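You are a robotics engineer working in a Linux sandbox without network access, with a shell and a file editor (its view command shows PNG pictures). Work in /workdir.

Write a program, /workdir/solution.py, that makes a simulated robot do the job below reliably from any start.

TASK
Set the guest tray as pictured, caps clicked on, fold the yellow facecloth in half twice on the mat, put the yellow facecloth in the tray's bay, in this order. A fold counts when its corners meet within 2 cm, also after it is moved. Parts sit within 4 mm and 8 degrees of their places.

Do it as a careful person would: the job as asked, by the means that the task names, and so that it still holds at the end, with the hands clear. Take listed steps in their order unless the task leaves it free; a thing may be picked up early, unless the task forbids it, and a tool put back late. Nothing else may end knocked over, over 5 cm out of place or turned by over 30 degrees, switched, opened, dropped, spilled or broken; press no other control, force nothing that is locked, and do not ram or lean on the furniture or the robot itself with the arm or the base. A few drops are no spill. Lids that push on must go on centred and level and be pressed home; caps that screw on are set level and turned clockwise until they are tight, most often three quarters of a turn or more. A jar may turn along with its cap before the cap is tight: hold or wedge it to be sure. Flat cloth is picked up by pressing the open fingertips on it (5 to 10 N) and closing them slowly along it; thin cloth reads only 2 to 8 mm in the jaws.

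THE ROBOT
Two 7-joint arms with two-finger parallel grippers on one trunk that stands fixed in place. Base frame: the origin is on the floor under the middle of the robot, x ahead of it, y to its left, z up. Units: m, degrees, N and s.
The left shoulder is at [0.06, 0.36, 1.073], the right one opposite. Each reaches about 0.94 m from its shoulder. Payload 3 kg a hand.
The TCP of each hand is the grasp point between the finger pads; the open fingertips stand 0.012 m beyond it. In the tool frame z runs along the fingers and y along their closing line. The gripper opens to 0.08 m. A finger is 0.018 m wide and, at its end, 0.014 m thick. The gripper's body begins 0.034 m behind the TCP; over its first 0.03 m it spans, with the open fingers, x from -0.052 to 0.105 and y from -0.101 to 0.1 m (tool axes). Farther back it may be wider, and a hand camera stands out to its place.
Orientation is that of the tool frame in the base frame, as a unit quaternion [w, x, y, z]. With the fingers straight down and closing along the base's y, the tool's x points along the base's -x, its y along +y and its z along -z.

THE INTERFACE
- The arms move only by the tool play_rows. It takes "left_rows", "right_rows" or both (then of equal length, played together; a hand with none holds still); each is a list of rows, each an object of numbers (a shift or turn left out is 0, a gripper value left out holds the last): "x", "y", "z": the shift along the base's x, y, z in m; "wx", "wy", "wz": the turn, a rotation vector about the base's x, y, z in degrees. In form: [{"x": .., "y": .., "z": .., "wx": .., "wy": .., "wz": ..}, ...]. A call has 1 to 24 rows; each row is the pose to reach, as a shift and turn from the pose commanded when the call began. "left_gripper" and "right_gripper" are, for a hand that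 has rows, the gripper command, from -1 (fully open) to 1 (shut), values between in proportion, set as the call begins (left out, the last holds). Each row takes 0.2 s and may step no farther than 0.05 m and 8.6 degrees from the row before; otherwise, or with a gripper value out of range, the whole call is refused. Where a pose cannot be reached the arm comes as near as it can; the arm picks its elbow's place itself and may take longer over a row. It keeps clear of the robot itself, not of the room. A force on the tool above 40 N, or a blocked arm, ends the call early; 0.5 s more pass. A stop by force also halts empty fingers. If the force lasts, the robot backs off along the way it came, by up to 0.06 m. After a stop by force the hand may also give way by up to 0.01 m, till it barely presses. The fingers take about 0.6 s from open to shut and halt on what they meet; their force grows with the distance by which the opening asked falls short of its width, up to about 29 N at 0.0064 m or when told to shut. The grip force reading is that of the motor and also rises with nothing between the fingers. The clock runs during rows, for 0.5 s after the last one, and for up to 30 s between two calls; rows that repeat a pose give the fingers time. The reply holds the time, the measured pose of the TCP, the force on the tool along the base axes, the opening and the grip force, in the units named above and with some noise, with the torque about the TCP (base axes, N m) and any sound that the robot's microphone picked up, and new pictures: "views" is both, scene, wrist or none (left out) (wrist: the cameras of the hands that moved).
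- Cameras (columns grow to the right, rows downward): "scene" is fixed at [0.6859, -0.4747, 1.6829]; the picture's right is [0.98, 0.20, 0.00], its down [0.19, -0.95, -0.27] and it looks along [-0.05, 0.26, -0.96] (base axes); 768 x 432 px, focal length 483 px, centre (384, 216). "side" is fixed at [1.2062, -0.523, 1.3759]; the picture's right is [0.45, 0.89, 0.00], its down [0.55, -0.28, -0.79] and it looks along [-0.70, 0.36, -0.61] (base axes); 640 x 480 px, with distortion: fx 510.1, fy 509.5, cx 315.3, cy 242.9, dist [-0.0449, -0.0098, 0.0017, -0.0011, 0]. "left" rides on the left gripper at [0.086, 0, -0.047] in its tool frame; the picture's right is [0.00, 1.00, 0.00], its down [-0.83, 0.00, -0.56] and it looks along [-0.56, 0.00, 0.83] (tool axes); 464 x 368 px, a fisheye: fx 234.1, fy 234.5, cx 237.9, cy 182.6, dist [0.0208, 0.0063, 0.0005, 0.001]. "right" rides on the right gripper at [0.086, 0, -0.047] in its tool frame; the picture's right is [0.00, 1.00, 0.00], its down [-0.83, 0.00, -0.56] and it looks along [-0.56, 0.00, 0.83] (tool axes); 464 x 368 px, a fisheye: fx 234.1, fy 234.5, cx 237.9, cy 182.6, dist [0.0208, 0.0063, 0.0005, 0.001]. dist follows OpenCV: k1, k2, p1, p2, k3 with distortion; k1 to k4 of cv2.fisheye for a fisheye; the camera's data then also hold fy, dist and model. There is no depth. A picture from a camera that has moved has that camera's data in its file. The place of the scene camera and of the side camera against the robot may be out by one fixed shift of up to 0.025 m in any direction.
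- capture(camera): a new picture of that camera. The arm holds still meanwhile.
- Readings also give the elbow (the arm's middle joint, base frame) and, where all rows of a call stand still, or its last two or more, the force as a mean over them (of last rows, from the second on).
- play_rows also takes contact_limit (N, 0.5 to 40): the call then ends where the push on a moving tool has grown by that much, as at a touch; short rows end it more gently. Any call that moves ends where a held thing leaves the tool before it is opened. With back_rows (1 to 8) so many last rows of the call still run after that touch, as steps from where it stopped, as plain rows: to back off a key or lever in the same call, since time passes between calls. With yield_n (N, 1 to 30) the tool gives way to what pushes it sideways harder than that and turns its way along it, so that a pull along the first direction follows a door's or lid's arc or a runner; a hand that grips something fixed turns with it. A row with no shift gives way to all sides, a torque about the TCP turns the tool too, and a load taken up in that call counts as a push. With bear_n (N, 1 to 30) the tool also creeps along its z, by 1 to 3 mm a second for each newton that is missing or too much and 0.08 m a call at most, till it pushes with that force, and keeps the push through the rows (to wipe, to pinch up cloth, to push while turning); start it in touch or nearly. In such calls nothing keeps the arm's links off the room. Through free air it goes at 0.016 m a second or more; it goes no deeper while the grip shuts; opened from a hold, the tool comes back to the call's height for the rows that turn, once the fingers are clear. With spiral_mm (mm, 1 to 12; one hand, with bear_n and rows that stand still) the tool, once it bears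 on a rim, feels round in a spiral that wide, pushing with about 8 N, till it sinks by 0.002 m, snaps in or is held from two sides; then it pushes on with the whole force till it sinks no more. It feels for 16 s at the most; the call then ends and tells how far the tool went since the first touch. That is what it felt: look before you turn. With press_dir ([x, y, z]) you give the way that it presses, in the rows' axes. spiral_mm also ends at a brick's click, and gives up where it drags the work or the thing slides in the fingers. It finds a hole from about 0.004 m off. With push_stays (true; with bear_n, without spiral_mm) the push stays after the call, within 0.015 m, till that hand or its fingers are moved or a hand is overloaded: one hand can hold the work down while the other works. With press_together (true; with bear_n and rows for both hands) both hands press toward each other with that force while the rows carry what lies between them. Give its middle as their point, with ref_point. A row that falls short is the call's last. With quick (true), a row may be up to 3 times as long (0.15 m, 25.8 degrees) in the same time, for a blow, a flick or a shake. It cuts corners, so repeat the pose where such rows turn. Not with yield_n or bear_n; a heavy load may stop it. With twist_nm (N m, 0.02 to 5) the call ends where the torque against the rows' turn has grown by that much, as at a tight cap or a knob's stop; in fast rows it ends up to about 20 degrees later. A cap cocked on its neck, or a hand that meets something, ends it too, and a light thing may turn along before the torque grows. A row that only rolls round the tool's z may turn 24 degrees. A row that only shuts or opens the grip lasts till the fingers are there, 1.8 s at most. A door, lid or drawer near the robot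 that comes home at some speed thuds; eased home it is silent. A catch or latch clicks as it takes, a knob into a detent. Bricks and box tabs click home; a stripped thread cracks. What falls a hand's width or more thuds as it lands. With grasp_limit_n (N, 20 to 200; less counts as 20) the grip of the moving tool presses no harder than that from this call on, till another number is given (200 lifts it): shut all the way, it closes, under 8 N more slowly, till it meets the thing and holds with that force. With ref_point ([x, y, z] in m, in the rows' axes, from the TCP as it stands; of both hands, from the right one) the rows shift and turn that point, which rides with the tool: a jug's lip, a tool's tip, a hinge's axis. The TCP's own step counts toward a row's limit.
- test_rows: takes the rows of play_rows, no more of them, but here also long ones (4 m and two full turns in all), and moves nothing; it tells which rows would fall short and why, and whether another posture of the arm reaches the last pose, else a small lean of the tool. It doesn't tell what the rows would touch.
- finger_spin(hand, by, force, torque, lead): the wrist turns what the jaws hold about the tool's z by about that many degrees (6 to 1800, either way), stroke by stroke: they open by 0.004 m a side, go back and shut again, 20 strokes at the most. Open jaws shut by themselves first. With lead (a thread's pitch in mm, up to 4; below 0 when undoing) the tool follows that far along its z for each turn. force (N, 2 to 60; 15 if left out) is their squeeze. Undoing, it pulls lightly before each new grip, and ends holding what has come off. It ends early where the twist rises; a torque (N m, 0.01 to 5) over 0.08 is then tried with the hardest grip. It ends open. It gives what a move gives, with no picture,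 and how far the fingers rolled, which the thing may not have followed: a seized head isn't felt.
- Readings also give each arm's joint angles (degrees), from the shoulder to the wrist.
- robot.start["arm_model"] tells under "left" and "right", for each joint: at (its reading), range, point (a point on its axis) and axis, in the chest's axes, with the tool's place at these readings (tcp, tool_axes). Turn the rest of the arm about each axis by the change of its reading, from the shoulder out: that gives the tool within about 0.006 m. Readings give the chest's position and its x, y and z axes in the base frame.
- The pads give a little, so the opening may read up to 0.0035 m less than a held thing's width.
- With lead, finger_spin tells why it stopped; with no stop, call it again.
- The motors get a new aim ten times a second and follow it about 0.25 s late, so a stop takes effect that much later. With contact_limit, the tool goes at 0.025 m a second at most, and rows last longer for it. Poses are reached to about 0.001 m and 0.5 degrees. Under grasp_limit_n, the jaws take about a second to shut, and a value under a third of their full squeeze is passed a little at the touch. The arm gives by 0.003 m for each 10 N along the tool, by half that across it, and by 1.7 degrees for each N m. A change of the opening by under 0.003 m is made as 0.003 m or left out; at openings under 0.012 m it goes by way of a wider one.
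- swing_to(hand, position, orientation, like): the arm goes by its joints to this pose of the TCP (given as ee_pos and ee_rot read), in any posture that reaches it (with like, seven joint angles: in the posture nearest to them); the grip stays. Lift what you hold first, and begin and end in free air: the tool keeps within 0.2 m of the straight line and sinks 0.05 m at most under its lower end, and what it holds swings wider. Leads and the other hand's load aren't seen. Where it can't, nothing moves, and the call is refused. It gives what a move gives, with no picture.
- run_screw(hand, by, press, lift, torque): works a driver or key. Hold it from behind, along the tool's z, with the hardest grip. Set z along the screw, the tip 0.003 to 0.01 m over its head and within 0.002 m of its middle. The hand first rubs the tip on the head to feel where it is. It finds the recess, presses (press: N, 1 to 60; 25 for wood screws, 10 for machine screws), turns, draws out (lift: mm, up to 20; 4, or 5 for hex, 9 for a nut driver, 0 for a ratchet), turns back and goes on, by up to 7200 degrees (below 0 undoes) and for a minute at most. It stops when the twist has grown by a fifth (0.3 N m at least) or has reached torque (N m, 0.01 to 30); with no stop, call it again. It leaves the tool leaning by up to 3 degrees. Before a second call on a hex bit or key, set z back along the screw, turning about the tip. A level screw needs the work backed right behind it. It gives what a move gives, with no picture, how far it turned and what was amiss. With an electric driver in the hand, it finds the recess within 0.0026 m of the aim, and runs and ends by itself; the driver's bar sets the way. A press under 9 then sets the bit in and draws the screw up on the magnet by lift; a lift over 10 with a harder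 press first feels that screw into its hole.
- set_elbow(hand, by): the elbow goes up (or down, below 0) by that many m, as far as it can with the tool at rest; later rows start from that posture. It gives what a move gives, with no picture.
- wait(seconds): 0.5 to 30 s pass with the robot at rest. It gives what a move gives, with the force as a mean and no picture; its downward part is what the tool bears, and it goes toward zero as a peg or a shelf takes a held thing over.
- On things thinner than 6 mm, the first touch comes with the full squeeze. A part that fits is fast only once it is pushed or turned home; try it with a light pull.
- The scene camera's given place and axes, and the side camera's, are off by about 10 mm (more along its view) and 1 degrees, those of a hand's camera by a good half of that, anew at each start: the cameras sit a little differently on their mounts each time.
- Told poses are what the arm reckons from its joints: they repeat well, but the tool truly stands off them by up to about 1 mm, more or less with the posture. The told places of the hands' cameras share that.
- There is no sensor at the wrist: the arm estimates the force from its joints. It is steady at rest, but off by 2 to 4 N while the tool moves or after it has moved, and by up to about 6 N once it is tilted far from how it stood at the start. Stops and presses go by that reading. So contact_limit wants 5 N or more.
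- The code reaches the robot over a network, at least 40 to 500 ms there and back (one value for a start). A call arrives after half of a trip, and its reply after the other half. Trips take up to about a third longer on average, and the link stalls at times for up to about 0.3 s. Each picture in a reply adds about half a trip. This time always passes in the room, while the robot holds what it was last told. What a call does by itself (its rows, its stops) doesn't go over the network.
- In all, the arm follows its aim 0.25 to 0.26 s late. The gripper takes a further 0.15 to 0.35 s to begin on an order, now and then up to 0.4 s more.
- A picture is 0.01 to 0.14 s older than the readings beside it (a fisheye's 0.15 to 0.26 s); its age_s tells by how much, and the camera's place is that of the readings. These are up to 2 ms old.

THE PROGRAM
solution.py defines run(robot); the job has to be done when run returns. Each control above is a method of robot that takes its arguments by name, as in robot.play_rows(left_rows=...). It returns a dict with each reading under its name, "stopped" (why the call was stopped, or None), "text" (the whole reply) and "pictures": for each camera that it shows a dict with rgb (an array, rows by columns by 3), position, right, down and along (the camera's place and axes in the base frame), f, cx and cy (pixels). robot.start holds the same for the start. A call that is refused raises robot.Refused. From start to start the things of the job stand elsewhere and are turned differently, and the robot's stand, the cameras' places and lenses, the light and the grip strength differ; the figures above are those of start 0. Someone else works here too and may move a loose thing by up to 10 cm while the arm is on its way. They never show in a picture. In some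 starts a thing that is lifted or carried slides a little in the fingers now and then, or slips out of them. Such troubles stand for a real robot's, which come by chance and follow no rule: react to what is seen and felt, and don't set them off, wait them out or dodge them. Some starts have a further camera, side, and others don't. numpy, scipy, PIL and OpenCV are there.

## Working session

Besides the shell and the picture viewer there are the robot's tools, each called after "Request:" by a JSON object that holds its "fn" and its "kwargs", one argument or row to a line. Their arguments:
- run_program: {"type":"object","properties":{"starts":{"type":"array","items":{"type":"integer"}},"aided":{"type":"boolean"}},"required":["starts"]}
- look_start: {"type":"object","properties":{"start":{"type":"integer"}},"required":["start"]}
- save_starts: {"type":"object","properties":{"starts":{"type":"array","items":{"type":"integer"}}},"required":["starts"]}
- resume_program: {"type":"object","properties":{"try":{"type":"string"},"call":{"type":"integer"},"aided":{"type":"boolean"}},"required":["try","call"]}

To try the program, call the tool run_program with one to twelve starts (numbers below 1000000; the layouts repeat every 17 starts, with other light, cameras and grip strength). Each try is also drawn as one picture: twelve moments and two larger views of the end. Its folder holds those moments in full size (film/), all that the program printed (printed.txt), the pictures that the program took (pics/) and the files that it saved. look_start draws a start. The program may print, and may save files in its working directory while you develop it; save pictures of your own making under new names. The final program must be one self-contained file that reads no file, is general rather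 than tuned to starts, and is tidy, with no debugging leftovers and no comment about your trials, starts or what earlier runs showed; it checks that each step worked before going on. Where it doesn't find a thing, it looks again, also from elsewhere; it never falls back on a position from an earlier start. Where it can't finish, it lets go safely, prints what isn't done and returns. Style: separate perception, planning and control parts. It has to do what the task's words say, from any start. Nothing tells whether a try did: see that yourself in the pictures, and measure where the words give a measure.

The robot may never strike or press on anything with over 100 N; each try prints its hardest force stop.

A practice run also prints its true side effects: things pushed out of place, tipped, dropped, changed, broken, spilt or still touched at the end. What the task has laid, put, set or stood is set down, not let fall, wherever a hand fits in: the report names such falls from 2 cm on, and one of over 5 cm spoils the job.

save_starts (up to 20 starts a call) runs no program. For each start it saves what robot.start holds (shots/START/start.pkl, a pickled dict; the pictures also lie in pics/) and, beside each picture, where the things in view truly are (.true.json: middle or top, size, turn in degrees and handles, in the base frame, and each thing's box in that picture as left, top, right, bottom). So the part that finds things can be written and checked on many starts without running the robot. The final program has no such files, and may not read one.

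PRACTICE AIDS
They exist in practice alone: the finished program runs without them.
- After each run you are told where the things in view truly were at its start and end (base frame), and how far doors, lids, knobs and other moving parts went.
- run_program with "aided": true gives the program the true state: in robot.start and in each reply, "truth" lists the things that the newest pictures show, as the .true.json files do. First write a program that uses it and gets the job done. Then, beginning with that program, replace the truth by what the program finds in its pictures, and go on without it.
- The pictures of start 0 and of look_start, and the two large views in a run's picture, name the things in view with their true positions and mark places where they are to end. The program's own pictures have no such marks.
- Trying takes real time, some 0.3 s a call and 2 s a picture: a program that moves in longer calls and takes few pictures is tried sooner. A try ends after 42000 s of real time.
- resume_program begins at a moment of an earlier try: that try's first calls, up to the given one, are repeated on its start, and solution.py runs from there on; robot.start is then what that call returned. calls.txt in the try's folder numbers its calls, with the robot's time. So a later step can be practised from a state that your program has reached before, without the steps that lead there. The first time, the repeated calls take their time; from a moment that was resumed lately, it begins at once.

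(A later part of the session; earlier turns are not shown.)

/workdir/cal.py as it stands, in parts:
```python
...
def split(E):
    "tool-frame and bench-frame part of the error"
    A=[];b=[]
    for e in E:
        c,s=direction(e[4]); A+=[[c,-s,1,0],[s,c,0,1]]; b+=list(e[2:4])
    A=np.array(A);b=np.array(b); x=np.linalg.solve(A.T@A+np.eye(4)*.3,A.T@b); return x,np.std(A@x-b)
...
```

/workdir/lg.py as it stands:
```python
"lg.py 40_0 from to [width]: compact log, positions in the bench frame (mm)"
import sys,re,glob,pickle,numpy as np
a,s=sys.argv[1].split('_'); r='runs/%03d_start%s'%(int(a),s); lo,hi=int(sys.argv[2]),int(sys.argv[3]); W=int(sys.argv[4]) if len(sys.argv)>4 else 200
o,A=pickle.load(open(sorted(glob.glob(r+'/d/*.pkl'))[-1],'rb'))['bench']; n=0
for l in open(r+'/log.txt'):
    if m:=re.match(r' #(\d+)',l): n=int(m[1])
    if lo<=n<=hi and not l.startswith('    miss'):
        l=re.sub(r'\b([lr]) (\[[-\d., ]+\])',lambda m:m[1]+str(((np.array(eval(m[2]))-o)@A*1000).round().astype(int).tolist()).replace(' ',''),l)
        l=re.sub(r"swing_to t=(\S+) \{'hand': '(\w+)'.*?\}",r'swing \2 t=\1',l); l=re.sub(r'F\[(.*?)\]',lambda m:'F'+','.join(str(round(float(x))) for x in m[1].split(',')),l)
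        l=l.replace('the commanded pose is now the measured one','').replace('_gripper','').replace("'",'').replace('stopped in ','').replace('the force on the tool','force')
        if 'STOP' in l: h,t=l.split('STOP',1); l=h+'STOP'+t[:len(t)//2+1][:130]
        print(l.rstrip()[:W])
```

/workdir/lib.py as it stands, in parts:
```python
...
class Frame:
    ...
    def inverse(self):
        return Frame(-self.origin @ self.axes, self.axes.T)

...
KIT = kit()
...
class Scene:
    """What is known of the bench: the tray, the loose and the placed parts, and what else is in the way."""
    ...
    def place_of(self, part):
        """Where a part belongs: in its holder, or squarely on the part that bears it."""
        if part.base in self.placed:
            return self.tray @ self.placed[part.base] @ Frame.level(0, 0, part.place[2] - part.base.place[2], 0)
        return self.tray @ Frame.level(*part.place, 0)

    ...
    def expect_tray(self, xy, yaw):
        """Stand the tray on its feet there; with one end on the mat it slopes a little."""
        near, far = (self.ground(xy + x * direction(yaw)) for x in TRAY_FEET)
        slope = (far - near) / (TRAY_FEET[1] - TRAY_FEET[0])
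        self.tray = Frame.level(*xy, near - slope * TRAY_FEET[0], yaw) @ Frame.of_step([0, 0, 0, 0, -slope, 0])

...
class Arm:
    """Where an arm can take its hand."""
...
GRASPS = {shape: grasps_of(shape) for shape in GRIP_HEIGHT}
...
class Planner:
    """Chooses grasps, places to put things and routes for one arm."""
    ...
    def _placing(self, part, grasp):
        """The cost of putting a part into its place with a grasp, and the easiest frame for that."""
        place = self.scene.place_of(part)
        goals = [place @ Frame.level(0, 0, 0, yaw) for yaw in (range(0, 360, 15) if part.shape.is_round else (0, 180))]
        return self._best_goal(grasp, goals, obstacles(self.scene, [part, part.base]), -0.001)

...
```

```bash
cd /workdir && sed -n '/^class Scene/,$p' src/c_find.py | sed -n '10,86p;100,200p'; python lg.py 42_56 98 196 120 | grep "^> \(move\|chang\|clutter\|M \)"
```

```text
    @staticmethod
    def ground(xy):
        return MAT_TOP * (box_distance(*np.transpose(xy), MAT_HALF) < 0)

    def over_tray(self, xy, margin=0.0):
        x, y, _ = self.tray.local(with_height(xy, 0)).T
        return box_distance(x - np.mean(TRAY_ENDS), y, (0.17, TRAY_HALF_WIDTH)) < margin

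    def support(self, xy):
        """The height of the table, the mat or the tray's floor there."""
        return np.where(self.over_tray(xy), TRAY_FLOOR - self.tray.local(with_height(xy, 0)).T[2], self.ground(xy))

    def place_of(self, part):
        """Where a part belongs: in its holder, or squarely on the part that bears it."""
        if part.base in self.placed:
            return self.tray @ self.placed[part.base] @ Frame.level(0, 0, part.place[2] - part.base.place[2], 0)
        return self.tray @ Frame.level(*part.place, 0)

    def frames(self):
        return {**self.loose, **{part: self.tray @ frame for part, frame in self.placed.items()}}

    def expect_tray(self, xy, yaw):
        """Stand the tray on its feet there; with one end on the mat it slopes a little."""
        near, far = (self.ground(xy + x * direction(yaw)) for x in TRAY_FEET)
        slope = (far - near) / (TRAY_FEET[1] - TRAY_FEET[0])
        self.tray = Frame.level(*xy, near - slope * TRAY_FEET[0], yaw) @ Frame.of_step([0, 0, 0, 0, -slope, 0])

    def covered(self, view, colour=None):
        """The pixels that show the known parts, or those of one colour."""
        mask = np.zeros(view.light.shape, np.uint8)
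        for part, frame in self.frames().items():
            if colour in (None, part.colour):
                mask |= silhouette(view, frame(part.shape.skin))
        return mask

    def misleading(self, view, part):
        """The pixels in which something else may be taken for the part."""
        mask = 1 - silhouette(view, WORK_AREA)
        if part.colour in (None, "cream"):
            return mask | self.covered(view) | cloth_mask(view)
        return mask | self.covered(view, part.colour)

    def see_tray(self, view):
        """Update the tray from a picture; tells whether it was found."""
        frame, share = fit_tray(view, self.tray, self.covered(view)) if self.tray else (None, 0.0)
        if share < 0.6:
            frame, share = max((frame, share), search_tray(view, self.ground), key=lambda fit: fit[1])
        NOTE("tray share", share)
        if share >= 0.45:
            self.expect_tray(frame.xy, frame.yaw)
        return share >= 0.45

    def tray_stays(self, view):
        """Whether a close picture shows the tray where it is thought to be."""
        frame, share = fit_tray(view, self.tray, self.covered(view))
        NOTE("tray stays", share, frame(TRAY_HOLDERS) - self.tray(TRAY_HOLDERS))
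        return share > 0.25 and length(frame(TRAY_HOLDERS) - self.tray(TRAY_HOLDERS)) < 0.004

    def see_placed(self, view, part, lenience=0.0):
        """Update a part that should be in its place; tells whether it is. If it is seen beside that, it is loose again."""
        place = self.place_of(part)
        frame, share = fit_part([view], part, place, above=SHOWS_ABOVE[part.shape])
        error = place.inverse() @ frame
        NOTE("see_placed", part.name, share, error.xy, error.yaw)
        if share < SHARE_IN_PLACE[part.shape]:
            return False
        self.forget(part)
        if length(error.xy) < LEEWAY[part.shape] + lenience and abs(error.yaw) < 5:
            self.placed[part] = self.tray.inverse() @ frame
        else:
            self.loose[part] = frame
        return part in self.placed

    def forget(self, part):
        self.loose.pop(part, None)
        self.placed.pop(part, None)
                   if other is not part and other.shape.height > 1.5 * part.shape.height and other.colour == part.colour)

    def _find(self, view, part):
        """The part's best match in a picture, as (share that fits, frame), or None."""
        if part in self.loose and view.shows(self.loose[part].origin):
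            frame, share = fit_part([view], part, self.loose[part])
            if share >= 0.75 * part.shape.sure and length(frame.xy - self.loose[part].xy) < (0.008 if share >= part.shape.sure else 0.004):
                return share, frame
        matches = [(share, frame) for share, frame in search_part(view, part, self.support)
                   if share >= part.shape.sure and not self._is_other_part(view, part, frame)]
        return matches[0] if matches else None

    def survey(self, views):
        """Find all parts that are not placed anew, each from the picture that shows it best."""
        self.loose = {}
        for part in KIT:
            matches = [(share - 0.5 * length(frame.xy - view.frame.xy), frame) for view in views
                       if part not in self.placed and (match := self._find(view, part)) for share, frame in [match]]
            if matches:
                self.loose[part] = max(matches, key=lambda match: match[0])[1]
        self.clutter = np.vstack([self._clutter(view, views) for view in views])

    def see_part(self, view, part):
        """Update a loose part from a picture; tells whether it was found."""
        match = self._find(view, part)
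        if match:
            self.loose[part] = match[1]
        return match is not None

    def suspects(self, views, part):
        """Spots where something like the part shows, the likeliest first."""
        spots = [self.loose.pop(part).xy] if part in self.loose else []
        found = [patch for view in views for z in (0.02, 0.045)
                 for patch in patches([view], part, BENCH_CHART, z, 3, [self.misleading(view, part)])]
        for score, xy, _ in sorted(found, key=lambda patch: -patch[0]):
            if score > 0.15 and all(length(xy - spot) > 0.06 for spot in spots):
                spots.append(xy)
        return spots

    def see_tumbled(self, views, part, near):
        """Update a part that may lie anyhow near a spot; tells whether it was found."""
        frame, share = search_tumbled(views, part, near, [self.misleading(view, part) for view in views])
        NOTE("M tumbled", part.name, round(share, 2), frame.origin.round(3), round(frame.tilt))
        if frame.tilt < UPRIGHT and abs(frame.origin[2] - self.support(frame.xy)) < 0.003:
            frame, _ = fit_part(views, part, Frame.level(*frame.xy, self.support(frame.xy), frame.yaw))
        if share >= 0.95 * part.shape.sure and -0.004 < frame(part.shape.skin)[:, 2].min() < 0.06:
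            self.loose[part] = frame
        return part in self.loose

    def see_changes(self, view):
        """Update the loose parts that have plainly been moved."""
        for part in self.loose:
            match = self._find(view, part)
            if match and match[0] > max(0.85, part.shape.sure) and length(match[1].xy - self.loose[part].xy) > 0.008:
                NOTE("moved", part.name, match[0], self.loose[part].xy, match[1].xy)
                self.loose[part] = match[1]

    def _clutter(self, view, views):
        """Points on the edges of unknown things, for the cells that this picture sees most steeply."""
        known = silhouette(view, self.tray(np.vstack(TRAY_RIMS + [TRAY_RIMS[k] * [1, 1, 0] for k in (0, 1)])))
        for part, frame in self.loose.items():
            known |= silhouette(view, frame(part.shape.skin))
        smooth = cv2.GaussianBlur(view.light, (0, 0), 0.8)
        edges = np.hypot(cv2.Sobel(smooth, -1, 1, 0), cv2.Sobel(smooth, -1, 0, 1)) > 0.42
        chart = BENCH_CHART.of(view, edges & (cv2.dilate(known, disc(6)) == 0), 0.015) > 0.5
        chart = cv2.morphologyEx(cv2.morphologyEx(chart.astype(np.uint8), cv2.MORPH_CLOSE, disc(6)), cv2.MORPH_OPEN, disc(3))
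        xy = BENCH_CHART.xy[chart > 0]
        steepest = np.argmin([np.linalg.norm(xy - other.frame.xy, axis=1) for other in views], axis=0) == views.index(view)
        xy = xy[steepest & (xy[:, 0] > MAT_HALF[0] + 0.03) & (xy[:, 1] > TABLE_FRONT + 0.015) & (xy[:, 1] < 0.16)]
        return np.vstack([np.column_stack([xy[::3], np.full(len(xy[::3]), z)]) for z in (0.008, 0.022)])
> M tumbled pink bottle 0.9100 [ 0.136 -0.07   0.019] 94
> move pink bottle False [  -0.0107    0.        0.016   180.     -130.        0.    ] 0.0560 [0.3327 0.0362]
> moved cream cap 0.9355 [ 0.2104 -0.0391] [ 0.2187 -0.0727]
> M tumbled pink bottle 0.9900 [0.333 0.036 0.016] 90
> move pink bottle False [  -0.0061    0.        0.0199  180.     -130.        0.    ] 0.0560 [0.3304 0.0594]
> M tumbled pink bottle 0.9900 [0.331 0.06  0.015] 91
> move pink bottle False [  -0.0031    0.        0.0224  180.     -130.        0.    ] 0.0560 [0.3216 0.0748]
> M tumbled pink bottle 0.9900 [0.321 0.075 0.015] 90
> move cream bottle False [ 0.     0.     0.055 60.     0.     0.   ] 0.0520 [ 0.26  -0.118]
> move pink bottle False [ -0.004   0.      0.055 180.    -90.      0.   ] 0.0560 [0.3545 0.0233]
> M tumbled pink bottle 0.8800 [ 0.355  0.022 -0.002] 1
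> move pink bottle True [  0.      0.      0.055 165.      0.      0.   ] 0.0520 [0.0811 0.1282]
```

```bash
cd /workdir && for n in 38 40 41 42; do python ts.py $n | grep DROP | python -c "
import sys,re
for l in sys.stdin: print($n,l.split()[0],re.findall(r'(\S+?)~?(?:\{[^}]*\})?\[lost#\d+\]\[DROP#\d+\]<tumbled [a-z ]+ [\d.]+ (\[.*?\] \d+)',l))"; done; python ts.py 42_59 | cut -c300-900; cat > smoke6.py <<'E'
from off import *
for sh in ((-.355,-.196),(-.117,-.548)):
  for y in (.078,.082,.086,.09):
    sc=Scene(); sc.expect_tray(np.array([-.068,y]),0); P=Planner(sc,Arm(np.array([*sh,.333]))); out=[]
    for p in KIT:
        out.append(min(P._placing(p,g)[0] for g in [g for g in GRASPS[p.shape] if g.fitting][:4])); sc.placed[p]=sc.tray.inverse()@sc.place_of(p)
    print(sh,y,np.round(out,1))
E
./py smoke6.py; grep -h "tray error" runs/042_*/log.txt | awk '{print}' | grep -v "\[ *-\?0\.[1-9]" | cut -c13-50 | tr '\n' ' '
```

```text
38 start6 []
38 start9 []
38 start10 []
38 start20 []
38 start21 []
40 start0 [('pB', '[0.323 0.018 0.016] 90'), ('oB', '[ 0.183 -0.055 -0.001] 1')]
40 start1 []
40 start3 []
40 start7 []
40 start8 [('soap#218]', '[-0.071  0.077  0.011] 0')]
40 start9 []
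40 start10 []
40 start13 []
40 start14 []
40 start16 []
41 start38 [('oB', '[0.167 0.079 0.028] 92')]
41 start40 [('dish', '[ 0.308 -0.009 -0.001] 0')]
41 start45 [('tB', '[ 0.238 -0.044 -0.001] 0')]
41 start47 [('oC', '[ 0.243 -0.024 -0.001] 2')]
42 start52 [('pB', '[0.442 0.115 0.015] 91'), ('dish', '[ 0.231 -0.077 -0.001] 0'), ('dish', '[ 0.149 -0.067  0.002] 4')]
42 start56 [('pB', '[ 0.136 -0.07   0.019] 94'), ('tC', '[ 0.213 -0.096  0.017] 170'), ('tC', '[ 0.119 -0.037  0.02 ] 174'), ('soap', '[ 0.195 -0.125 -0.   ] 2')]
42 start59 [('cC', '[0.149 0.034 0.031] 137'), ('cC', '[0.175 0.016 0.03 ] 136')]
88> cC~<tumbled cream cap 0.8400 [ 0.246 -0.034  0.013] 90> cC~<tumbled cream cap 0.8700 [ 0.265 -0.044  0.012] 90> cC~<tumbled cream cap 0.9100 [ 0.215 -0.081 -0.001] 4> cC:12s12:3 oC:3 dish~ dish:6s0 rest~ rest:10 soap:0(98%,0.8) pot:10s1 lid{stay 55%,4.2}:3(42%,1.0)(95%,0.6)
(-0.355, -0.196) 0.078 [0.  0.7 0.7 0.6 0.4 0.3 0.3 0.3 2.  1.8 0.6 0.3 0.1]
(-0.355, -0.196) 0.082 [0.  1.5 1.5 1.4 0.5 0.5 0.5 0.4 2.  1.8 0.6 0.3 0.1]
(-0.355, -0.196) 0.086 [0.  1.7 1.7 1.8 0.5 0.5 0.5 0.5 2.  1.8 0.6 0.3 0.1]
(-0.355, -0.196) 0.09 [0.  2.1 2.2 2.2 0.6 0.6 0.5 0.5 2.  1.8 0.6 0.3 0.1]
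(-0.117, -0.548) 0.078 [0.  0.5 0.6 0.6 0.2 0.2 0.2 0.3 2.1 1.9 0.7 0.3 0. ]
(-0.117, -0.548) 0.082 [0.  1.3 1.4 1.4 0.2 0.4 0.4 0.4 2.1 1.9 0.7 0.3 0. ]
(-0.117, -0.548) 0.086 [0.  1.6 1.7 1.8 0.4 0.4 0.4 0.4 2.1 1.9 0.7 0.3 0. ]
(-0.117, -0.548) 0.09 [0.1 2.1 2.1 1.9 0.4 0.4 0.4 0.4 2.1 1.9 0.7 0.3 0. ]
 [-0.0012  0.0003] 0.0859  right tray error [-0.0012  0.0003]  right tray error [-0.0012  0.0003]  right tray error [-0.0012  0.0003]  right tray error [-0.0012  0.0003]  [-0.0024 -0.0015] 0.3548 e right tray error [-0.0024 -0.0015]  [-0.002   0.0001] 0.0322  right tray error [-0.002   0.0001]  right tray error [-0.002   0.0001]  right tray error [-0.002   0.0001]  right tray error [-0.002   0.0001]  [-0.0024  0.0003] -0.2293  [-0.0031 -0.0005] -0.2211  right tray error [-0.0031 -0.0005]  right tray error [-0.0031 -0.0005]  right tray error [-0.0031 -0.0005]  right tray error [-0.0031 -0.0005]  [-0.0046  0.0015] -0.1719 e right tray error [-0.0046  0.0015]  [0.042 0.001] -0.0440  right tray error [0.042 0.001]  [-0.0011 -0.0008] 0.3311  right tray error [-0.0011 -0.0008]  right tray error [-0.0011 -0.0008]  right tray error [-0.0011 -0.0008]  right tray error [-0.0011 -0.0008]  [-0.0012 -0.0013] 0.0055  [-0.001  -0.0002] -0.0676  right tray error [-0.001  -0.0002]  right tray error [-0.001  -0.0002]  right tray error [-0.001  -0.0002]  right tray error [-0.001  -0.0002]  [-0.0021  0.0006] 0.0634 e right tray error [-0.0021  0.0006]  [-0.0018  0.0009] -0.0112  right tray error [-0.0018  0.0009]  right tray error [-0.0018  0.0009]  right tray error [-0.0018  0.0009]  right tray error [-0.0018  0.0009]  [-0.0033  0.0003] 0.3551 e right tray error [-0.0033  0.0003]  [-0.0016  0.0024] -0.0878  right tray error [-0.0016  0.0024]  right tray error [-0.0016  0.0024]  right tray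 error [-0.0016  0.0024]  right tray error [-0.0016  0.0024]  [-0.0024 -0.0008] 0.0858 e right tray error [-0.0024 -0.0008]  [-0.0016  0.0012] 0.0062  right tray error [-0.0016  0.0012]  right tray error [-0.0016  0.0012]  right tray error [-0.0016  0.0012]  right tray error [-0.0016  0.0012]  [-0.0036  0.0009] 0.0126 e right tray error [-0.0036  0.0009]  [-0.0026 -0.0004] -0.1863  right tray error [-0.0026 -0.0004]  right tray error [-0.0026 -0.0004]  right tray error [-0.0026 -0.0004]  right tray error [-0.0026 -0.0004]  [-0.0025  0.0008] 0.1103 e right tray error [-0.0025  0.0008]  [-0.0016  0.0002] -0.0523  right tray error [-0.0016  0.0002]  right tray error [-0.0016  0.0002]  right tray error [-0.0016  0.0002]  right tray error [-0.0016  0.0002]  [-0.0017  0.001 ] -0.1730 e right tray error [-0.0017  0.001 ]  [-0.0032 -0.0005] -0.3303  right tray error [-0.0032 -0.0005]  right tray error [-0.0032 -0.0005]  right tray error [-0.0032 -0.0005]  right tray error [-0.0032 -0.0005]  [-0.0019  0.0012] -0.2492 e right tray error [-0.0019  0.0012]  [-0.0015  0.0015] -0.1031  right tray error [-0.0015  0.0015]  right tray error [-0.0015  0.0015]  right tray error [-0.0015  0.0015]  right tray error [-0.0015  0.0015]  [-0.004   0.0002] 0.0330 e right tray error [-0.004   0.0002] 
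```

```bash
cd /workdir && ls && wc -l src/*.py && cat exp/loop.py && cat exp/loopt.py
```

```text
__pycache__
a10.py
a11.py
a12.py
a13.py
a14.py
a15.py
a16.py
a17.py
a18.py
an1.py
an2.py
an3.py
an4.py
an5.py
an6.py
an7.py
an8.py
an9.py
ba.py
build.py
cal.py
cam.py
ce.py
clo.py
cs.py
dev.py
e1.py
e2.py
ed.py
elb.py
exp
f2.py
f3.py
fm.py
lg.py
lg.sh
lib.py
looks.py
lp.py
mont.py
ob.py
off.py
oldlib.py
pairs.py
pic.py
pics
py
res.sh
runs
sh.py
shots
smoke.py
smoke2.py
smoke3.py
smoke4.py
smoke5.py
smoke6.py
snaps.py
solution.py
src
st.py
start0
tr.py
ts.py
tum.py
v
xlib.py
   151 src/a_base.py
   105 src/a_kit.py
   185 src/b_view.py
   435 src/c_find.py
   176 src/d_cloth.py
   390 src/e_plan.py
   282 src/e_plan2.py
   160 src/f_rig.py
   196 src/g_worker.py
   251 src/h_tray.py
   228 src/i_cloth.py
    32 src/j_run.py
  2591 total
import traceback
def loop(self):
    t0=time.time(); done=False
    for n in range(8):
        if time.time()-t0>(60 if done else 80)*60: break
        NOTE('round'); done=False
        try:
            sight=self.fold(self.spread(),FIRST_FOLD)
            sight=sight and self.fold(sight,SECOND_FOLD,np.vstack([self.corners[0].under,self.corners[0].top]))
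            done=bool(sight and self.stow(sight)); log('> ACCEPT' if done else '> REJECT')
        except Trouble: raise
        except Exception: log('> M CRASH',traceback.format_exc()[-900:]); return
Folder.fold_and_stow=loop
import traceback
def loop(self):
    t0=time.time(); done=False
    for n in range(8):
        if time.time()-t0>(60 if done else 80)*60: break
        NOTE('round'); done=False
        try:
            sight=self.fold(self.spread(),FIRST_FOLD)
            sight=sight and self.fold(sight,SECOND_FOLD,np.vstack([self.corners[0].under,self.corners[0].top]))
            done=bool(sight and self.stow(sight)); log('> ACCEPT' if done else '> REJECT')
        except Trouble: raise
        except Exception: log('> M CRASH',traceback.format_exc()[-900:]); return
Folder.fold_and_stow=loop
def corners(): return G['rig'].bench.local(G['R'].truth['yellow facecloth']['own_corners'])[:,:2]
_spread,_inspect=Folder.spread,Folder.inspect
def spread(self):
    s=_spread(self); C=corners(); c=C.mean(0); G['order']=[int(np.argmax((C-c)@q)) for q in((-1,-1),(1,-1),(1,1),(-1,1))]; return s
def inspect(self,stack,way,edge):
    s=_inspect(self,stack,way,edge)
    if s:
        C=corners()[G['order']]
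        for c,k in zip(self.corners,([0,1],[3,2]) if stack.layers==2 else ([0,1,2,3],)): c.top,c.ends,c.under=C[k[-1]],C[k],C[k[:1]]
    return s
Folder.spread,Folder.inspect=spread,inspect
```

```bash
cd /workdir && cat src/i_cloth.py src/e_plan2.py
```

```text
# ======================================================================================
# The job: spreading and folding the cloth
# ======================================================================================

EMPTY_WIDTH, CLOTH_GRIP = 0.0015, 29
SLIDE_PRESS, SLIDES, DRAWN_ALONG = 6, 2, (0.05, 0.5)
ROUNDS, LENIENCE = 12, 0.00025


class Folder:
    """Opens the heap of cloth out on the mat, folds it twice and lays it in the bay."""

    def __init__(self, worker):
        self.worker, self.rig, self.scene = worker, worker.rig, worker.scene
        self.planner = ClothPlanner(self.scene, {side: Arm(self.rig.shoulder(side), side) for side in HANDED}, left_rest(self.rig))
        self.lenience, self.corners = 0.0, []

    def follow(self, stations, **options):
        """Take the hands through the stations. Returns why they stopped, or None."""
        return self.rig.move_both(self.planner.routes(stations), **options)

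    def can(self, poses, stations):
        """Whether the hands can get to a pinch and go on through these stations."""
        stations = self.planner.approach(poses) + stations
        return self.planner.is_clear(stations) and self.rig.can(self.planner.routes(stations))

    def look(self, spot=LAY_TO[:2] + [0.09, 0], height=0.35, yaw=None, z=0.009):
        """The whole cloth, from straight above that spot or else from higher up."""
        for spot, height, yaw in ((spot, height, yaw), (spot, 0.42, None), ((0.15, -0.03), 0.42, 10), ((-0.05, -0.1), 0.42, 130)):
            yaw = self.worker.arm.outward(np.array(spot)) + 50 if yaw is None else yaw
            view = self.worker.look_overhead(spot, height, yaw)
            if self.scene.see_cloth(view) and (sight := ClothSight(view, z)).is_whole():
                return sight
        raise Trouble("the cloth was not found")

    def pinch(self, poses, nip, above=0.004):
        """Come down to just above the poses, press the open fingertips on the cloth and shut them.

        Returns False if the way was blocked.
        """
        over = self.planner.routes(self.planner.approach(poses)[:-1])
        if self.worker.go(over["right"][0], nip.opening):
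            return False
        if len(poses) == 2:
            self.rig.straighten("right")
        if ((len(poses) == 2 and self.rig.move("left", over["left"][-1], opening=nip.opening))
                or self.rig.move_both({side: [at_height(poses[side], 0.085)] for side in poses})
                or self.rig.move_both({side: [raised(poses[side], above)] for side in poses}, step=0.015)):
            return False
        self.press_and_shut(poses, above + nip.layers * 0.004, nip)
        return True

    def press_and_shut(self, sides, depth, nip):
        self.rig.bear(sides, depth, nip.press)
        if nip.sweep:
            start = self.worker.pose
            end = start + pose(nip.sweep * direction(start[3] + 90 * np.sign(start[5])), 0, 0)
            self.rig.play({HAND: line(start, end, 4)}, {HAND: 0.0}, bear_n=nip.press, grasp_limit_n=CLOTH_GRIP)
        self.rig.stay(sides, 4 if nip.sweep else 8, 0.0, bear_n=nip.press, grasp_limit_n=CLOTH_GRIP)
        self.rig.stay(sides, 1)
        NOTE("pinched", *[(side, self.rig.width(side), round(float(self.rig.pose(side)[2]), 4)) for side in sides])

    def pinch_again(self, poses, toward):
        """Let the hands that caught nothing pinch once more: wider, harder and a little nearer to a spot."""
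        empty = [side for side in poses if not self.holds([side])]
        inward = {side: poses[side] + pose(0.007 * direction(heading(toward - poses[side][:2])), 0, 0) for side in empty}
        if not self.rig.move_both({side: [at_height(poses[side], 0.04), at_height(inward[side], 0.036)] for side in empty},
                                  {side: BUNCH.opening for side in empty}, hold=2):
            self.press_and_shut(empty, 0.02, BUNCH)

    def holds(self, sides):
        return all(EMPTY_WIDTH < self.rig.width(side) < 0.03 for side in sides)

    def release(self, sides, way=None):
        """Let go and rise. Drawing the fingers off toward a heading unrolls the pinched hem."""
        self.rig.grip(sides, 0.03 if way is not None else 0.06)
        stations = [{side: self.rig.pose(side) for side in sides}]
        if way is not None:
            stations = [{side: now + pose(0.035 * direction(way), 0.008, 0) for side, now in stations[0].items()}]
        self.follow(stations + [{side: raised(now, 0.05) for side, now in stations[0].items()}], step=0.02)
        if len(sides) == 2:
            self.follow([{side: at_height(now, OVER_BOARD) for side, now in stations[0].items()}])
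            rest_left_arm(self.rig)

    def spread(self):
        """Hang the cloth up and lay it down again until it lies flat. Returns how it is seen then."""
        released = None
        for attempt in range(25):
            NOTE("look", attempt)
            sight = self.look()
            CLOTH("sight", sight)
            if sight.is_flat() and box_distance(*sight.corners.T, MAT_HALF).max() < 0.015:
                if (plan := self.planner.folding(sight, FIRST_FOLD)) and self.can(*plan):
                    return sight
                NOTE("flat but no fold", plan is None)
            released = self.open_out(sight, self.planner.opening_grips(sight, min(0.03 * attempt, 0.4), released))
        raise Trouble("the cloth would not lie flat")

    def open_out(self, sight, grips):
        """Take the first grip that the arms can manage, hang the cloth from it and lay it down across the mat.

        Returns the spots where two hands let go of it, or None.
        """
        poses = next((poses for poses in grips[:25] if self.can(poses, self.planner.hanging(poses))), None)
        if poses is None:
            return self.fetch(sight)
        NOTE("grip", *[(side, p.round(3).tolist()) for side, p in poses.items()])
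        NOTE("rank", [g is poses for g in grips].index(True))
        if self.pinch(poses, ONE_LAYER, 0.027) and not self.holds(poses):
            self.pinch_again(poses, sight.outline.mean(0))
        if not self.holds(poses):
            self.release(poses)
            return None
        self.follow(self.planner.hanging(poses))
        span = self.stretch() if len(poses) == 2 else None
        CLOTH("hang")
        self.follow(self.planner.laying(span), step=0.03)
        released = {side: self.rig.pose(side)[:2] for side in poses}
        self.release(poses, 180 if span else heading(np.subtract(LAY_TO_ONE, LAY_FROM_ONE)))
        return released if span else None

    def fetch(self, sight):
        """Take the cloth by its middle and put it on the middle of the mat."""
        plan = self.planner.fetching(self.look(sight.middle, 0.3))
        if plan is None:
            raise Trouble("the cloth is out of reach")
        poses, stations = plan
        if self.pinch(poses, BUNCH, 0.025) and self.holds(poses):
            self.follow(stations, step=0.03)
        self.release(poses)

    def stretch(self):
        """Draw the hands apart until the cloth between them is taut. Returns the span at which it just sags."""
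        def span():
            return length((self.rig.pose("left") - self.rig.pose("right"))[:2])

        self.follow(self.planner.stretching(span() + 0.004), step=0.004)
        self.follow(self.planner.stretching(EDGE_SPAN), step=0.005, contact_limit=6)
        NOTE("span", span(), self.rig.width("left"), self.rig.width("right"))
        return span() - 0.005

    def fold(self, sight, fold, piles=()):
        """Carry the flap over and square it up. The piles are an earlier fold's corners: those that travel and those that stay.

        Returns how the cloth is seen then, or None if the fold failed.
        """
        plan = self.planner.folding(sight, fold, [pile.mean(0) for pile in piles])
        if plan is None or not self.can(*plan):
            NOTE("no fold plan", plan is None)
            return None
        poses, arc = plan
        CLOTH("before")
        carried = self.pinch(poses, fold.nip) and self.holds(poses) and not self.follow(arc, step=0.02, hold=1)
        self.release(poses, fold.way if carried else None)
        return self.square_up(fold.stack, fold.way, sight.edges(fold.way)[1].mean(0), *piles[1:])

    def inspect(self, stack, way, edge):
        """Find the corners of the stack. Returns how it is seen, or None if the cloth is not folded so."""
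        z = (stack.ground + 2 * stack.surface) / 3
        edge = edge + 0.035 * np.mean([direction(way + meeting.turn) for meeting in stack.meetings], axis=0)
        NOTE("inspect", stack.layers)
        behind, sight = (self.look(edge + ahead * direction(way), 0.27, way + 180, z) for ahead in (-0.12, 0.012))
        if not sight.is_folded(stack, way):
            return None
        self.corners = []
        for meeting in stack.meetings:
            spot = sight.edges(way)[1][int(meeting.turn < 0)] + 0.028 * direction(way + meeting.turn / 2)
            self.worker.go(self.planner.close_look(spot, way + 180), FULL_OPENING)
            self.corners.append(sight.corner(way, meeting, behind, self.worker.look()))
        return sight

    def square_up(self, stack, way, edge, under=None):
        """Slide the top layer until the corners meet. The open edge lies about there, facing toward a heading.

        The two lowest corners may be known to lie under it. Returns how the cloth is seen then, or None if sliding does not help.
        """
        for slides_left in range(SLIDES, -1, -1):
            sight = self.inspect(stack, way, edge)
            if sight and under is not None:
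                self.corners[0].under = under
            CLOTH("stack", sight, self, stack, way)
            if not sight or (gap := max(corner.gap for corner in self.corners)) > stack.spoilt:
                return None
            slides = list(stack.slides(self.corners))
            if not slides or not slides_left:
                return sight if gap < stack.fair + self.lenience else None
            for spot, shift in slides:
                self.slide(spot, shift, stack.surface)
                if under is not None:
                    under = under + np.outer(DRAWN_ALONG, shift)

    def slide(self, xy, shift, surface):
        """Draw the top layer along under the shut fingertips."""
        hand_pose = self.planner.pinch(HAND, [pose(xy, surface + 0.008, yaw) for yaw in range(0, 360, 30)])[1]
        if hand_pose is None or self.worker.go(raised(hand_pose, 0.05), 0.0):
            return
        self.rig.move(HAND, raised(hand_pose, 0.002), step=0.012)
        self.rig.bear([HAND], 0.002, SLIDE_PRESS)
        NOTE("slide", shift, self.worker.pose[2] - surface, self.rig.force(HAND))
        self.rig.move(HAND, self.worker.pose + pose(shift, 0, 0), step=0.003, hold=1, bear_n=SLIDE_PRESS)
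        self.worker.rise(0.04)

    def stow(self, sight):
        """Lay the folded cloth into the bay. Tells whether it lies there with its corners together."""
        plan = self.planner.stowing(sight)
        if plan is None or not self.can(*plan):
            NOTE("no stow plan", plan is None)
            return False
        poses, stations = plan
        carried = self.pinch(poses, FOUR_LAYERS) and self.holds(poses) and not self.follow(stations, step=0.015)
        self.release(poses)
        sight = carried and self.square_up(STOWED, self.scene.tray.yaw + 180, self.scene.tray([-0.055, 0.01, 0])[:2])
        if sight:
            outline = self.scene.tray.local(np.column_stack([sight.outline, np.zeros(len(sight.outline))]))
            NOTE("in bay", outline.min(0), outline.max(0))
        return bool(sight) and np.abs(outline[:, :2]).max() < TRAY_HALF_WIDTH + 0.003

    def fold_and_stow(self):
        """Do both folds and stow the cloth, beginning afresh whenever a step has spoilt it."""
        for self.lenience in LENIENCE * np.arange(ROUNDS):
            NOTE("round")
            sight = self.fold(self.spread(), FIRST_FOLD)
            sight = sight and self.fold(sight, SECOND_FOLD, [corner.stacked for corner in self.corners[::-1]])
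            if sight and self.stow(sight):
                return
        raise Trouble("the cloth is not folded and in the bay")


# ======================================================================================
# Planning: the cloth
# ======================================================================================

PINCH_OPENING, PINCH_HEIGHT = 0.044, 0.018
OVER_BOARD, TOW_LAG = 0.28, 0.095
TOW_LANE = np.array([[-0.17, 0.02, 0.06], [-0.12, 0.017, 0.085], [-0.052, 0.01, 0.085], [0.008, 0.003, 0.05]])
LEAST_SPAN, EDGE_SPAN, LEAST_SLIDE = 0.15, 0.24, 0.007
LAY_FROM, LAY_TO = np.array([0.22, -0.025, 0.31]), np.array([-0.085, -0.025, 0.032])
LAY_FROM_ONE, LAY_TO_ONE = (0.24, -0.15), (-0.11, 0.08)


@dataclass(frozen=True)
class Nip:
    """A pinch at the edge of so many layers, so far in.

    The hand tilts for its outer finger to reach under them all, and sweeps inward as it shuts
    so that its inner finger does not draw the top layer out of line.
    """
    layers: int
    opening: float
    inset: float
    press: float
    tilt: float = 0.0
    sweep: float = 0.0

    @property
    def surface(self):
        return MAT_TOP + self.layers * CLOTH_THICKNESS


@dataclass(frozen=True)
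class Meeting:
    """A place where corners meet: on the side at that turn from a fold's open edge.

    Along the corner's axes, the top layer has that size when it lies right over the bottom one.
    It is best laid by the aim off that, since inner layers stand out and later steps shift the layers.
    """
    turn: int
    size: tuple
    aim: tuple


@dataclass(frozen=True)
class Stack:
    """The folded cloth on a ground of that height. A finger that slides its top has to go so many times as far as that should.

    Corners up to the neat gap apart are left alone, up to the fair one they will do, and from the spoilt one on no slide helps.
    """
    layers: int
    ground: float
    meetings: tuple
    gain: tuple
    neat: float
    fair: float
    spoilt: float

    @property
    def surface(self):
        return self.ground + self.layers * CLOTH_THICKNESS

    def slides(self, corners):
        """The spot and the shift of each slide that it takes to bring the top corners where they should be."""
        for meeting, corner in zip(self.meetings, corners):
            shift = ((corner.under[0] - corner.top) @ corner.axes.T + meeting.aim) * self.gain
            if corner.gap > self.neat and length(shift) > LEAST_SLIDE:
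                yield corner.top - [0.03 + np.clip(-shift[0], 0, 0.025), 0.035] @ corner.axes, shift @ corner.axes


@dataclass(frozen=True)
class Fold:
    """A fold in half: the flap travels toward a heading. Each hand is given with the share of the edge that it pinches and its lead.

    It stops short of the other edge by that lead, since the pinched hem unrolls when it is let go.
    The skew lays the flap to the left: the next fold pushes its inner layer out the other way.
    """
    way: float
    hands: tuple
    nip: Nip
    skew: float
    stack: Stack


ONE_LAYER = Nip(1, 0.044, 0.016, 8)
BUNCH = Nip(2, 0.06, 0.0, 10)
TWO_LAYERS = Nip(2, 0.054, 0.016, 12, 9, 0.027)
FOUR_LAYERS = Nip(4, 0.076, 0.027, 12, 10, 0.016)
HALVED = Stack(2, MAT_TOP, (Meeting(90, (0.1265, 0.256), (-0.002, 0)), Meeting(-90, (0.122, 0.268), (0.004, 0))),
               gain=(1.25, 0), neat=0, fair=0.019, spoilt=0.05)
QUARTERED = Stack(4, MAT_TOP, (Meeting(-90, (0.123, 0.13), (-0.002, -0.002)),),
                  gain=(1.1, 1.1), neat=0.016, fair=0.018, spoilt=0.03)
STOWED = Stack(4, TRAY_FLOOR, (Meeting(-90, (0.123, 0.131), (-0.004, -0.001)),),
               gain=(1.35, 1.2), neat=0.0155, fair=0.0165, spoilt=0.026)
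FIRST_FOLD = Fold(180, (("right", 0.085, 0.056), ("left", 0.915, 0.062)), ONE_LAYER, 0.009, HALVED)
SECOND_FOLD = Fold(-90, (("right", 0.52, 0.04),), TWO_LAYERS, 0.0, QUARTERED)


def tilted(hand_pose, way, tilt):
    """The pose, rolled so that the fingers point toward a heading along which the jaws close."""
    return np.array([*hand_pose[:5], tilt * np.sign(wrap(way - hand_pose[3]))])


def side_by_side(middle, z, course, span):
    """Both hands with their cameras outward; course is the heading from the right to the left one."""
    half = span / 2 * direction(course)
    return {"left": pose(middle + half, z, course - 180), "right": pose(middle - half, z, course)}


class ClothPlanner:
    """Chooses where the hands pinch the cloth, and the ways they carry it. A station is a pose for each hand."""

    def __init__(self, scene, arms, left_rest):
        self.scene, self.arms, self.left_rest = scene, arms, left_rest
        self.chance = np.random.default_rng(0)

    def routes(self, stations):
        """The stations as a route for each hand."""
        return {side: [self.arms[side].eased(station[side]) for station in stations] for side in stations[0]}

    def approach(self, poses):
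        """The stations that lead to a pinch: first the right hand stands over its spot, then the left one."""
        over = {side: at_height(hand_pose, OVER_BOARD if len(poses) == 2 else 0.1) for side, hand_pose in poses.items()}
        return [{**over, "left": self.left_rest}] * (len(poses) == 2) + [over, poses]

    def is_clear(self, stations):
        """Whether the hands keep off each other, and off all that stands on the bench, along these stations."""
        points = obstacles(self.scene)
        paths = {side: [step for start, end in zip(route, route[1:]) for step in line(start, end, 4)]
                 for side, route in self.routes(stations).items()}
        for station in (dict(zip(paths, steps)) for steps in zip(*paths.values())):
            for side, hand_pose in station.items():
                others = [self.arms[other].bulk(station[other]) for other in station if other != side]
                if (clearance(self.arms[side], hand_pose, PINCH_OPENING, points) < 0.002
                        or any(clearance(self.arms[side], hand_pose, PINCH_OPENING, bulk) < 0.012 for bulk in others)):
                    return False
        return True

    def pinch(self, side, choices):
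        """The cost and the pose of the easiest of these pinches, leaning if the room or the reach asks for it."""
        planner, points = Planner(self.scene, self.arms[side]), obstacles(self.scene)
        for pitch in (0, -10, 10, -20, 20):
            poses = [hand_pose + [0, 0, 0, 0, pitch, 0] for hand_pose in choices]
            costs = [planner.strain(hand_pose, PINCH_OPENING, points, 0.003) for hand_pose in poses]
            if np.isfinite(min(costs)):
                return (min(costs) + abs(pitch) / 8) / 10, self.arms[side].wound(poses[np.argmin(costs)])
        return np.inf, None

    @staticmethod
    def spot(sight, tip, yaw):
        """The spot nearest to a tip with cloth between the fingers and table under them, and how far off it is."""
        cells = Chart(tip.xy - 0.08, tip.xy + 0.08, 0.002).xy.reshape(-1, 2)
        cells = cells[np.all(cells > np.array([TABLE_END, TABLE_FRONT]) + 0.025, axis=1) & (cells[:, 0] < MAT_HALF[0] + 0.005)]
        cells = cells[sight.covers(cells)]
        jaws = Frame.level(0, 0, 0, yaw)(rectangle(0.006, 0.015, 0))[:, :2]
        costs = (np.linalg.norm(cells - tip.xy - 0.021 * direction(tip.inward), axis=1)
                 + 0.004 * np.sum(~sight.covers(cells[:, None] + jaws), axis=1))
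        return (cells[np.argmin(costs)], costs.min()) if len(cells) else (tip.xy, np.inf)

    def _pair(self, sight, left, right, released):
        """The cost and the poses of pinching these tips with the left and the right hand."""
        course = wrap(heading(left.xy - right.xy), 100)
        (left, left_off), (right, right_off) = (self.spot(sight, tip, course) for tip in (left, right))
        room = min(distance_to_segment(left, self.arms["right"].shoulder[:2], right),
                   distance_to_segment(right, self.arms["left"].shoulder[:2], left))
        if room < 0.13 or length(left - right) < LEAST_SPAN:
            return np.inf, None
        left_cost, left_pose = self.pinch("left", [pose(left, PINCH_HEIGHT, course - 180)])
        right_cost, right_pose = self.pinch("right", [pose(right, PINCH_HEIGHT, course)])
        cost = left_cost + right_cost + 12 * (left_off + right_off) + 5 * max(0.17 - room, 0)
        if not np.isfinite(cost) or abs(right_pose[3] - course) + abs(left_pose[3] - course + 180) > 1:
            return np.inf, None
        if released and max(length(left - released["left"]), length(right - released["right"])) < 0.07:
            cost += 1.0
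        return cost, {"left": left_pose, "right": right_pose}

    def opening_grips(self, sight, doubt, released):
        """Pinches that may open the cloth up, the likeliest first: two corners of one edge if such show.

        The two spots that the hands have just released would only give the same heap again.
        """
        tips = sorted(sight.tips, key=lambda tip: -tip.merit)[:7]
        choices = []
        for tip in tips:
            for other in tips:
                if length(tip.xy - other.xy) > LEAST_SPAN:
                    cost, poses = self._pair(sight, tip, other, released)
                    choices.append((cost - sight.promise(tip, other), poses))
            for yaw in (tip.inward - 90, tip.inward):
                xy, off = self.spot(sight, tip, yaw)
                cost, hand_pose = self.pinch("right", [pose(xy, PINCH_HEIGHT, yaw + turn) for turn in (0, 180)])
                choices.append((cost + 12 * off - tip.merit + 2.2, {"right": hand_pose}))
        choices = [(cost + doubt * self.chance.normal(), poses) for cost, poses in choices if np.isfinite(cost)]
        return [poses for _, poses in sorted(choices, key=lambda choice: choice[0])]

    @staticmethod
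    def hanging(poses):
        """The stations that lift the pinched cloth clear and bring it to where it is laid down from."""
        if len(poses) == 1:
            return [{"right": at_height(poses["right"], 0.2)}, {"right": pose(LAY_FROM_ONE, 0.37, 135)}]
        left, right = poses["left"][:2], poses["right"][:2]
        middle, course = (left + right) / 2, wrap(heading(left - right), 100)
        span = np.clip(0.9 * length(left - right), LEAST_SPAN, EDGE_SPAN - 0.035)
        return [side_by_side(middle + (LAY_FROM[:2] - middle) * k ** 2, LAY_FROM[2] * k ** 0.6, course + (90 - course) * k, span)
                for k in (0.2, 0.4, 0.6, 0.8, 1)]

    @staticmethod
    def stretching(span):
        return [side_by_side(LAY_FROM[:2], LAY_FROM[2], 90, span)]

    @staticmethod
    def laying(span=None):
        """The stations that lay the hanging cloth down, drawing it along a little; from one hand if there is no span."""
        if span is None:
            return [{"right": step} for step in line(pose(LAY_FROM_ONE, 0.37, 135), pose(LAY_TO_ONE, 0.032, 135), 4)]
        return [side_by_side(step[:2], step[2], 90, span) for step in line(LAY_FROM, LAY_TO, 4)]

    def nipping(self, side, edge, share, nip, turns):
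        """The pose for a pinch at that share of an edge, with the hand at one of these turns from the way in, or None."""
        way = heading(edge[1] - edge[0]) + 90
        xy = edge[0] + share * (edge[1] - edge[0]) + nip.inset * direction(way)
        return self.pinch(side, [tilted(pose(xy, nip.surface + FINGERTIP, way + turn), way, nip.tilt) for turn in turns])[1]

    def folding(self, sight, fold, corners=None):
        """The pinch for a fold and the stations of the arc that carries the flap over, or None if it cannot be made.

        Each hand goes by the corner next to it and the one that this has to meet: those given, or else those in the outline.
        """
        edges = sight.edges(fold.way)
        poses, starts, ends = {}, {}, {}
        for side, share, lead in fold.hands:
            poses[side] = self.nipping(side, edges[0], share, fold.nip, [-90 * HANDED[side]] if len(fold.hands) == 2 else [-90, 90])
            if poses[side] is None:
                return None
            corner, goal = corners or edges[:, round(share)]
            way = heading(goal - corner)
            starts[side] = poses[side] + pose((fold.nip.sweep + 0.008) * direction(way), 0, 0)
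            aside = (starts[side][:2] - corner) @ direction(way + 90) + fold.skew
            xy = Frame.level(*goal, 0, way)([-lead, aside, 0])
            ends[side] = tilted(pose(xy, 2 * fold.nip.surface + 0.014, poses[side][3]), way, -2 * fold.nip.tilt)
        arc = [{side: raised(starts[side] + (ends[side] - starts[side]) * (1 - np.cos(angle)) / 2, 0.085 * np.sin(angle)) for side in poses}
               for angle in np.linspace(0, np.pi, 9)[1:]]
        return poses, arc

    def close_look(self, spot, yaw):
        """The lowest pose from which the right hand can look down on a spot, turned from that yaw only if need be."""
        arm, points = self.arms["right"], obstacles(self.scene)
        for height, turn in product(np.arange(0.14, 0.26, 0.03), sorted(range(-165, 181, 15), key=abs)):
            hand_pose = arm.wound(overhead(spot, height, yaw + turn))
            if (hand_pose is not None and CRAMPED_STRETCH < arm.stretch(hand_pose) < EASY_STRETCH
                    and clearance(arm, hand_pose, FULL_OPENING, points) > 0.012):
                return hand_pose
        return arm.within_reach(overhead(spot, 0.27, yaw))

    def stowing(self, sight):
        """The pinch at the last fold's back and the stations that tow the cloth into the bay, or None.

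        Its open edge trails on the ground all the way: if it hung free, its layers would fan out and get tucked under.
        The hand turns no sooner than the cloth swings in behind it.
        """
        back, _ = sight.edges(SECOND_FOLD.way)
        hand_pose = self.nipping("right", back, 0.5, FOUR_LAYERS, [-90])
        if hand_pose is None:
            return None
        lane = self.scene.tray(TOW_LANE)
        start, corner = (np.array([hand_pose[0], y, lane[0, 2]]) for y in (hand_pose[1], lane[0, 1]))
        bend = [(1 - k) ** 2 * start + 2 * k * (1 - k) * corner + k ** 2 * lane[0] for k in np.linspace(0.15, 0.83, 5)]
        stations, course, last = [], hand_pose[3] - 90, start
        for point, tilt in zip([*bend, *lane], [0] * 7 + [5, 12]):
            course, last = wrap(heading((point - last)[:2] + TOW_LAG * direction(course)), course), point
            stations.append({"right": tilted(pose(point, point[2], course + 90), course, tilt)})
        return {"right": hand_pose}, stations

    def fetching(self, sight):
        """A pinch in the middle of the cloth and the stations that carry it to the middle of the mat, or None."""
        height = PINCH_HEIGHT + self.scene.support(sight.middle) + 2 * CLOTH_THICKNESS
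        hand_pose = self.pinch("right", [pose(sight.middle, height, yaw) for yaw in range(0, 360, 30)])[1]
        if hand_pose is None:
            return None
        stations = [at_height(hand_pose, 0.3), pose((0.06, -0.04), 0.3, hand_pose[3]), pose((-0.03, -0.02), 0.05, hand_pose[3])]
        return {"right": hand_pose}, [{"right": step} for step in stations]
```

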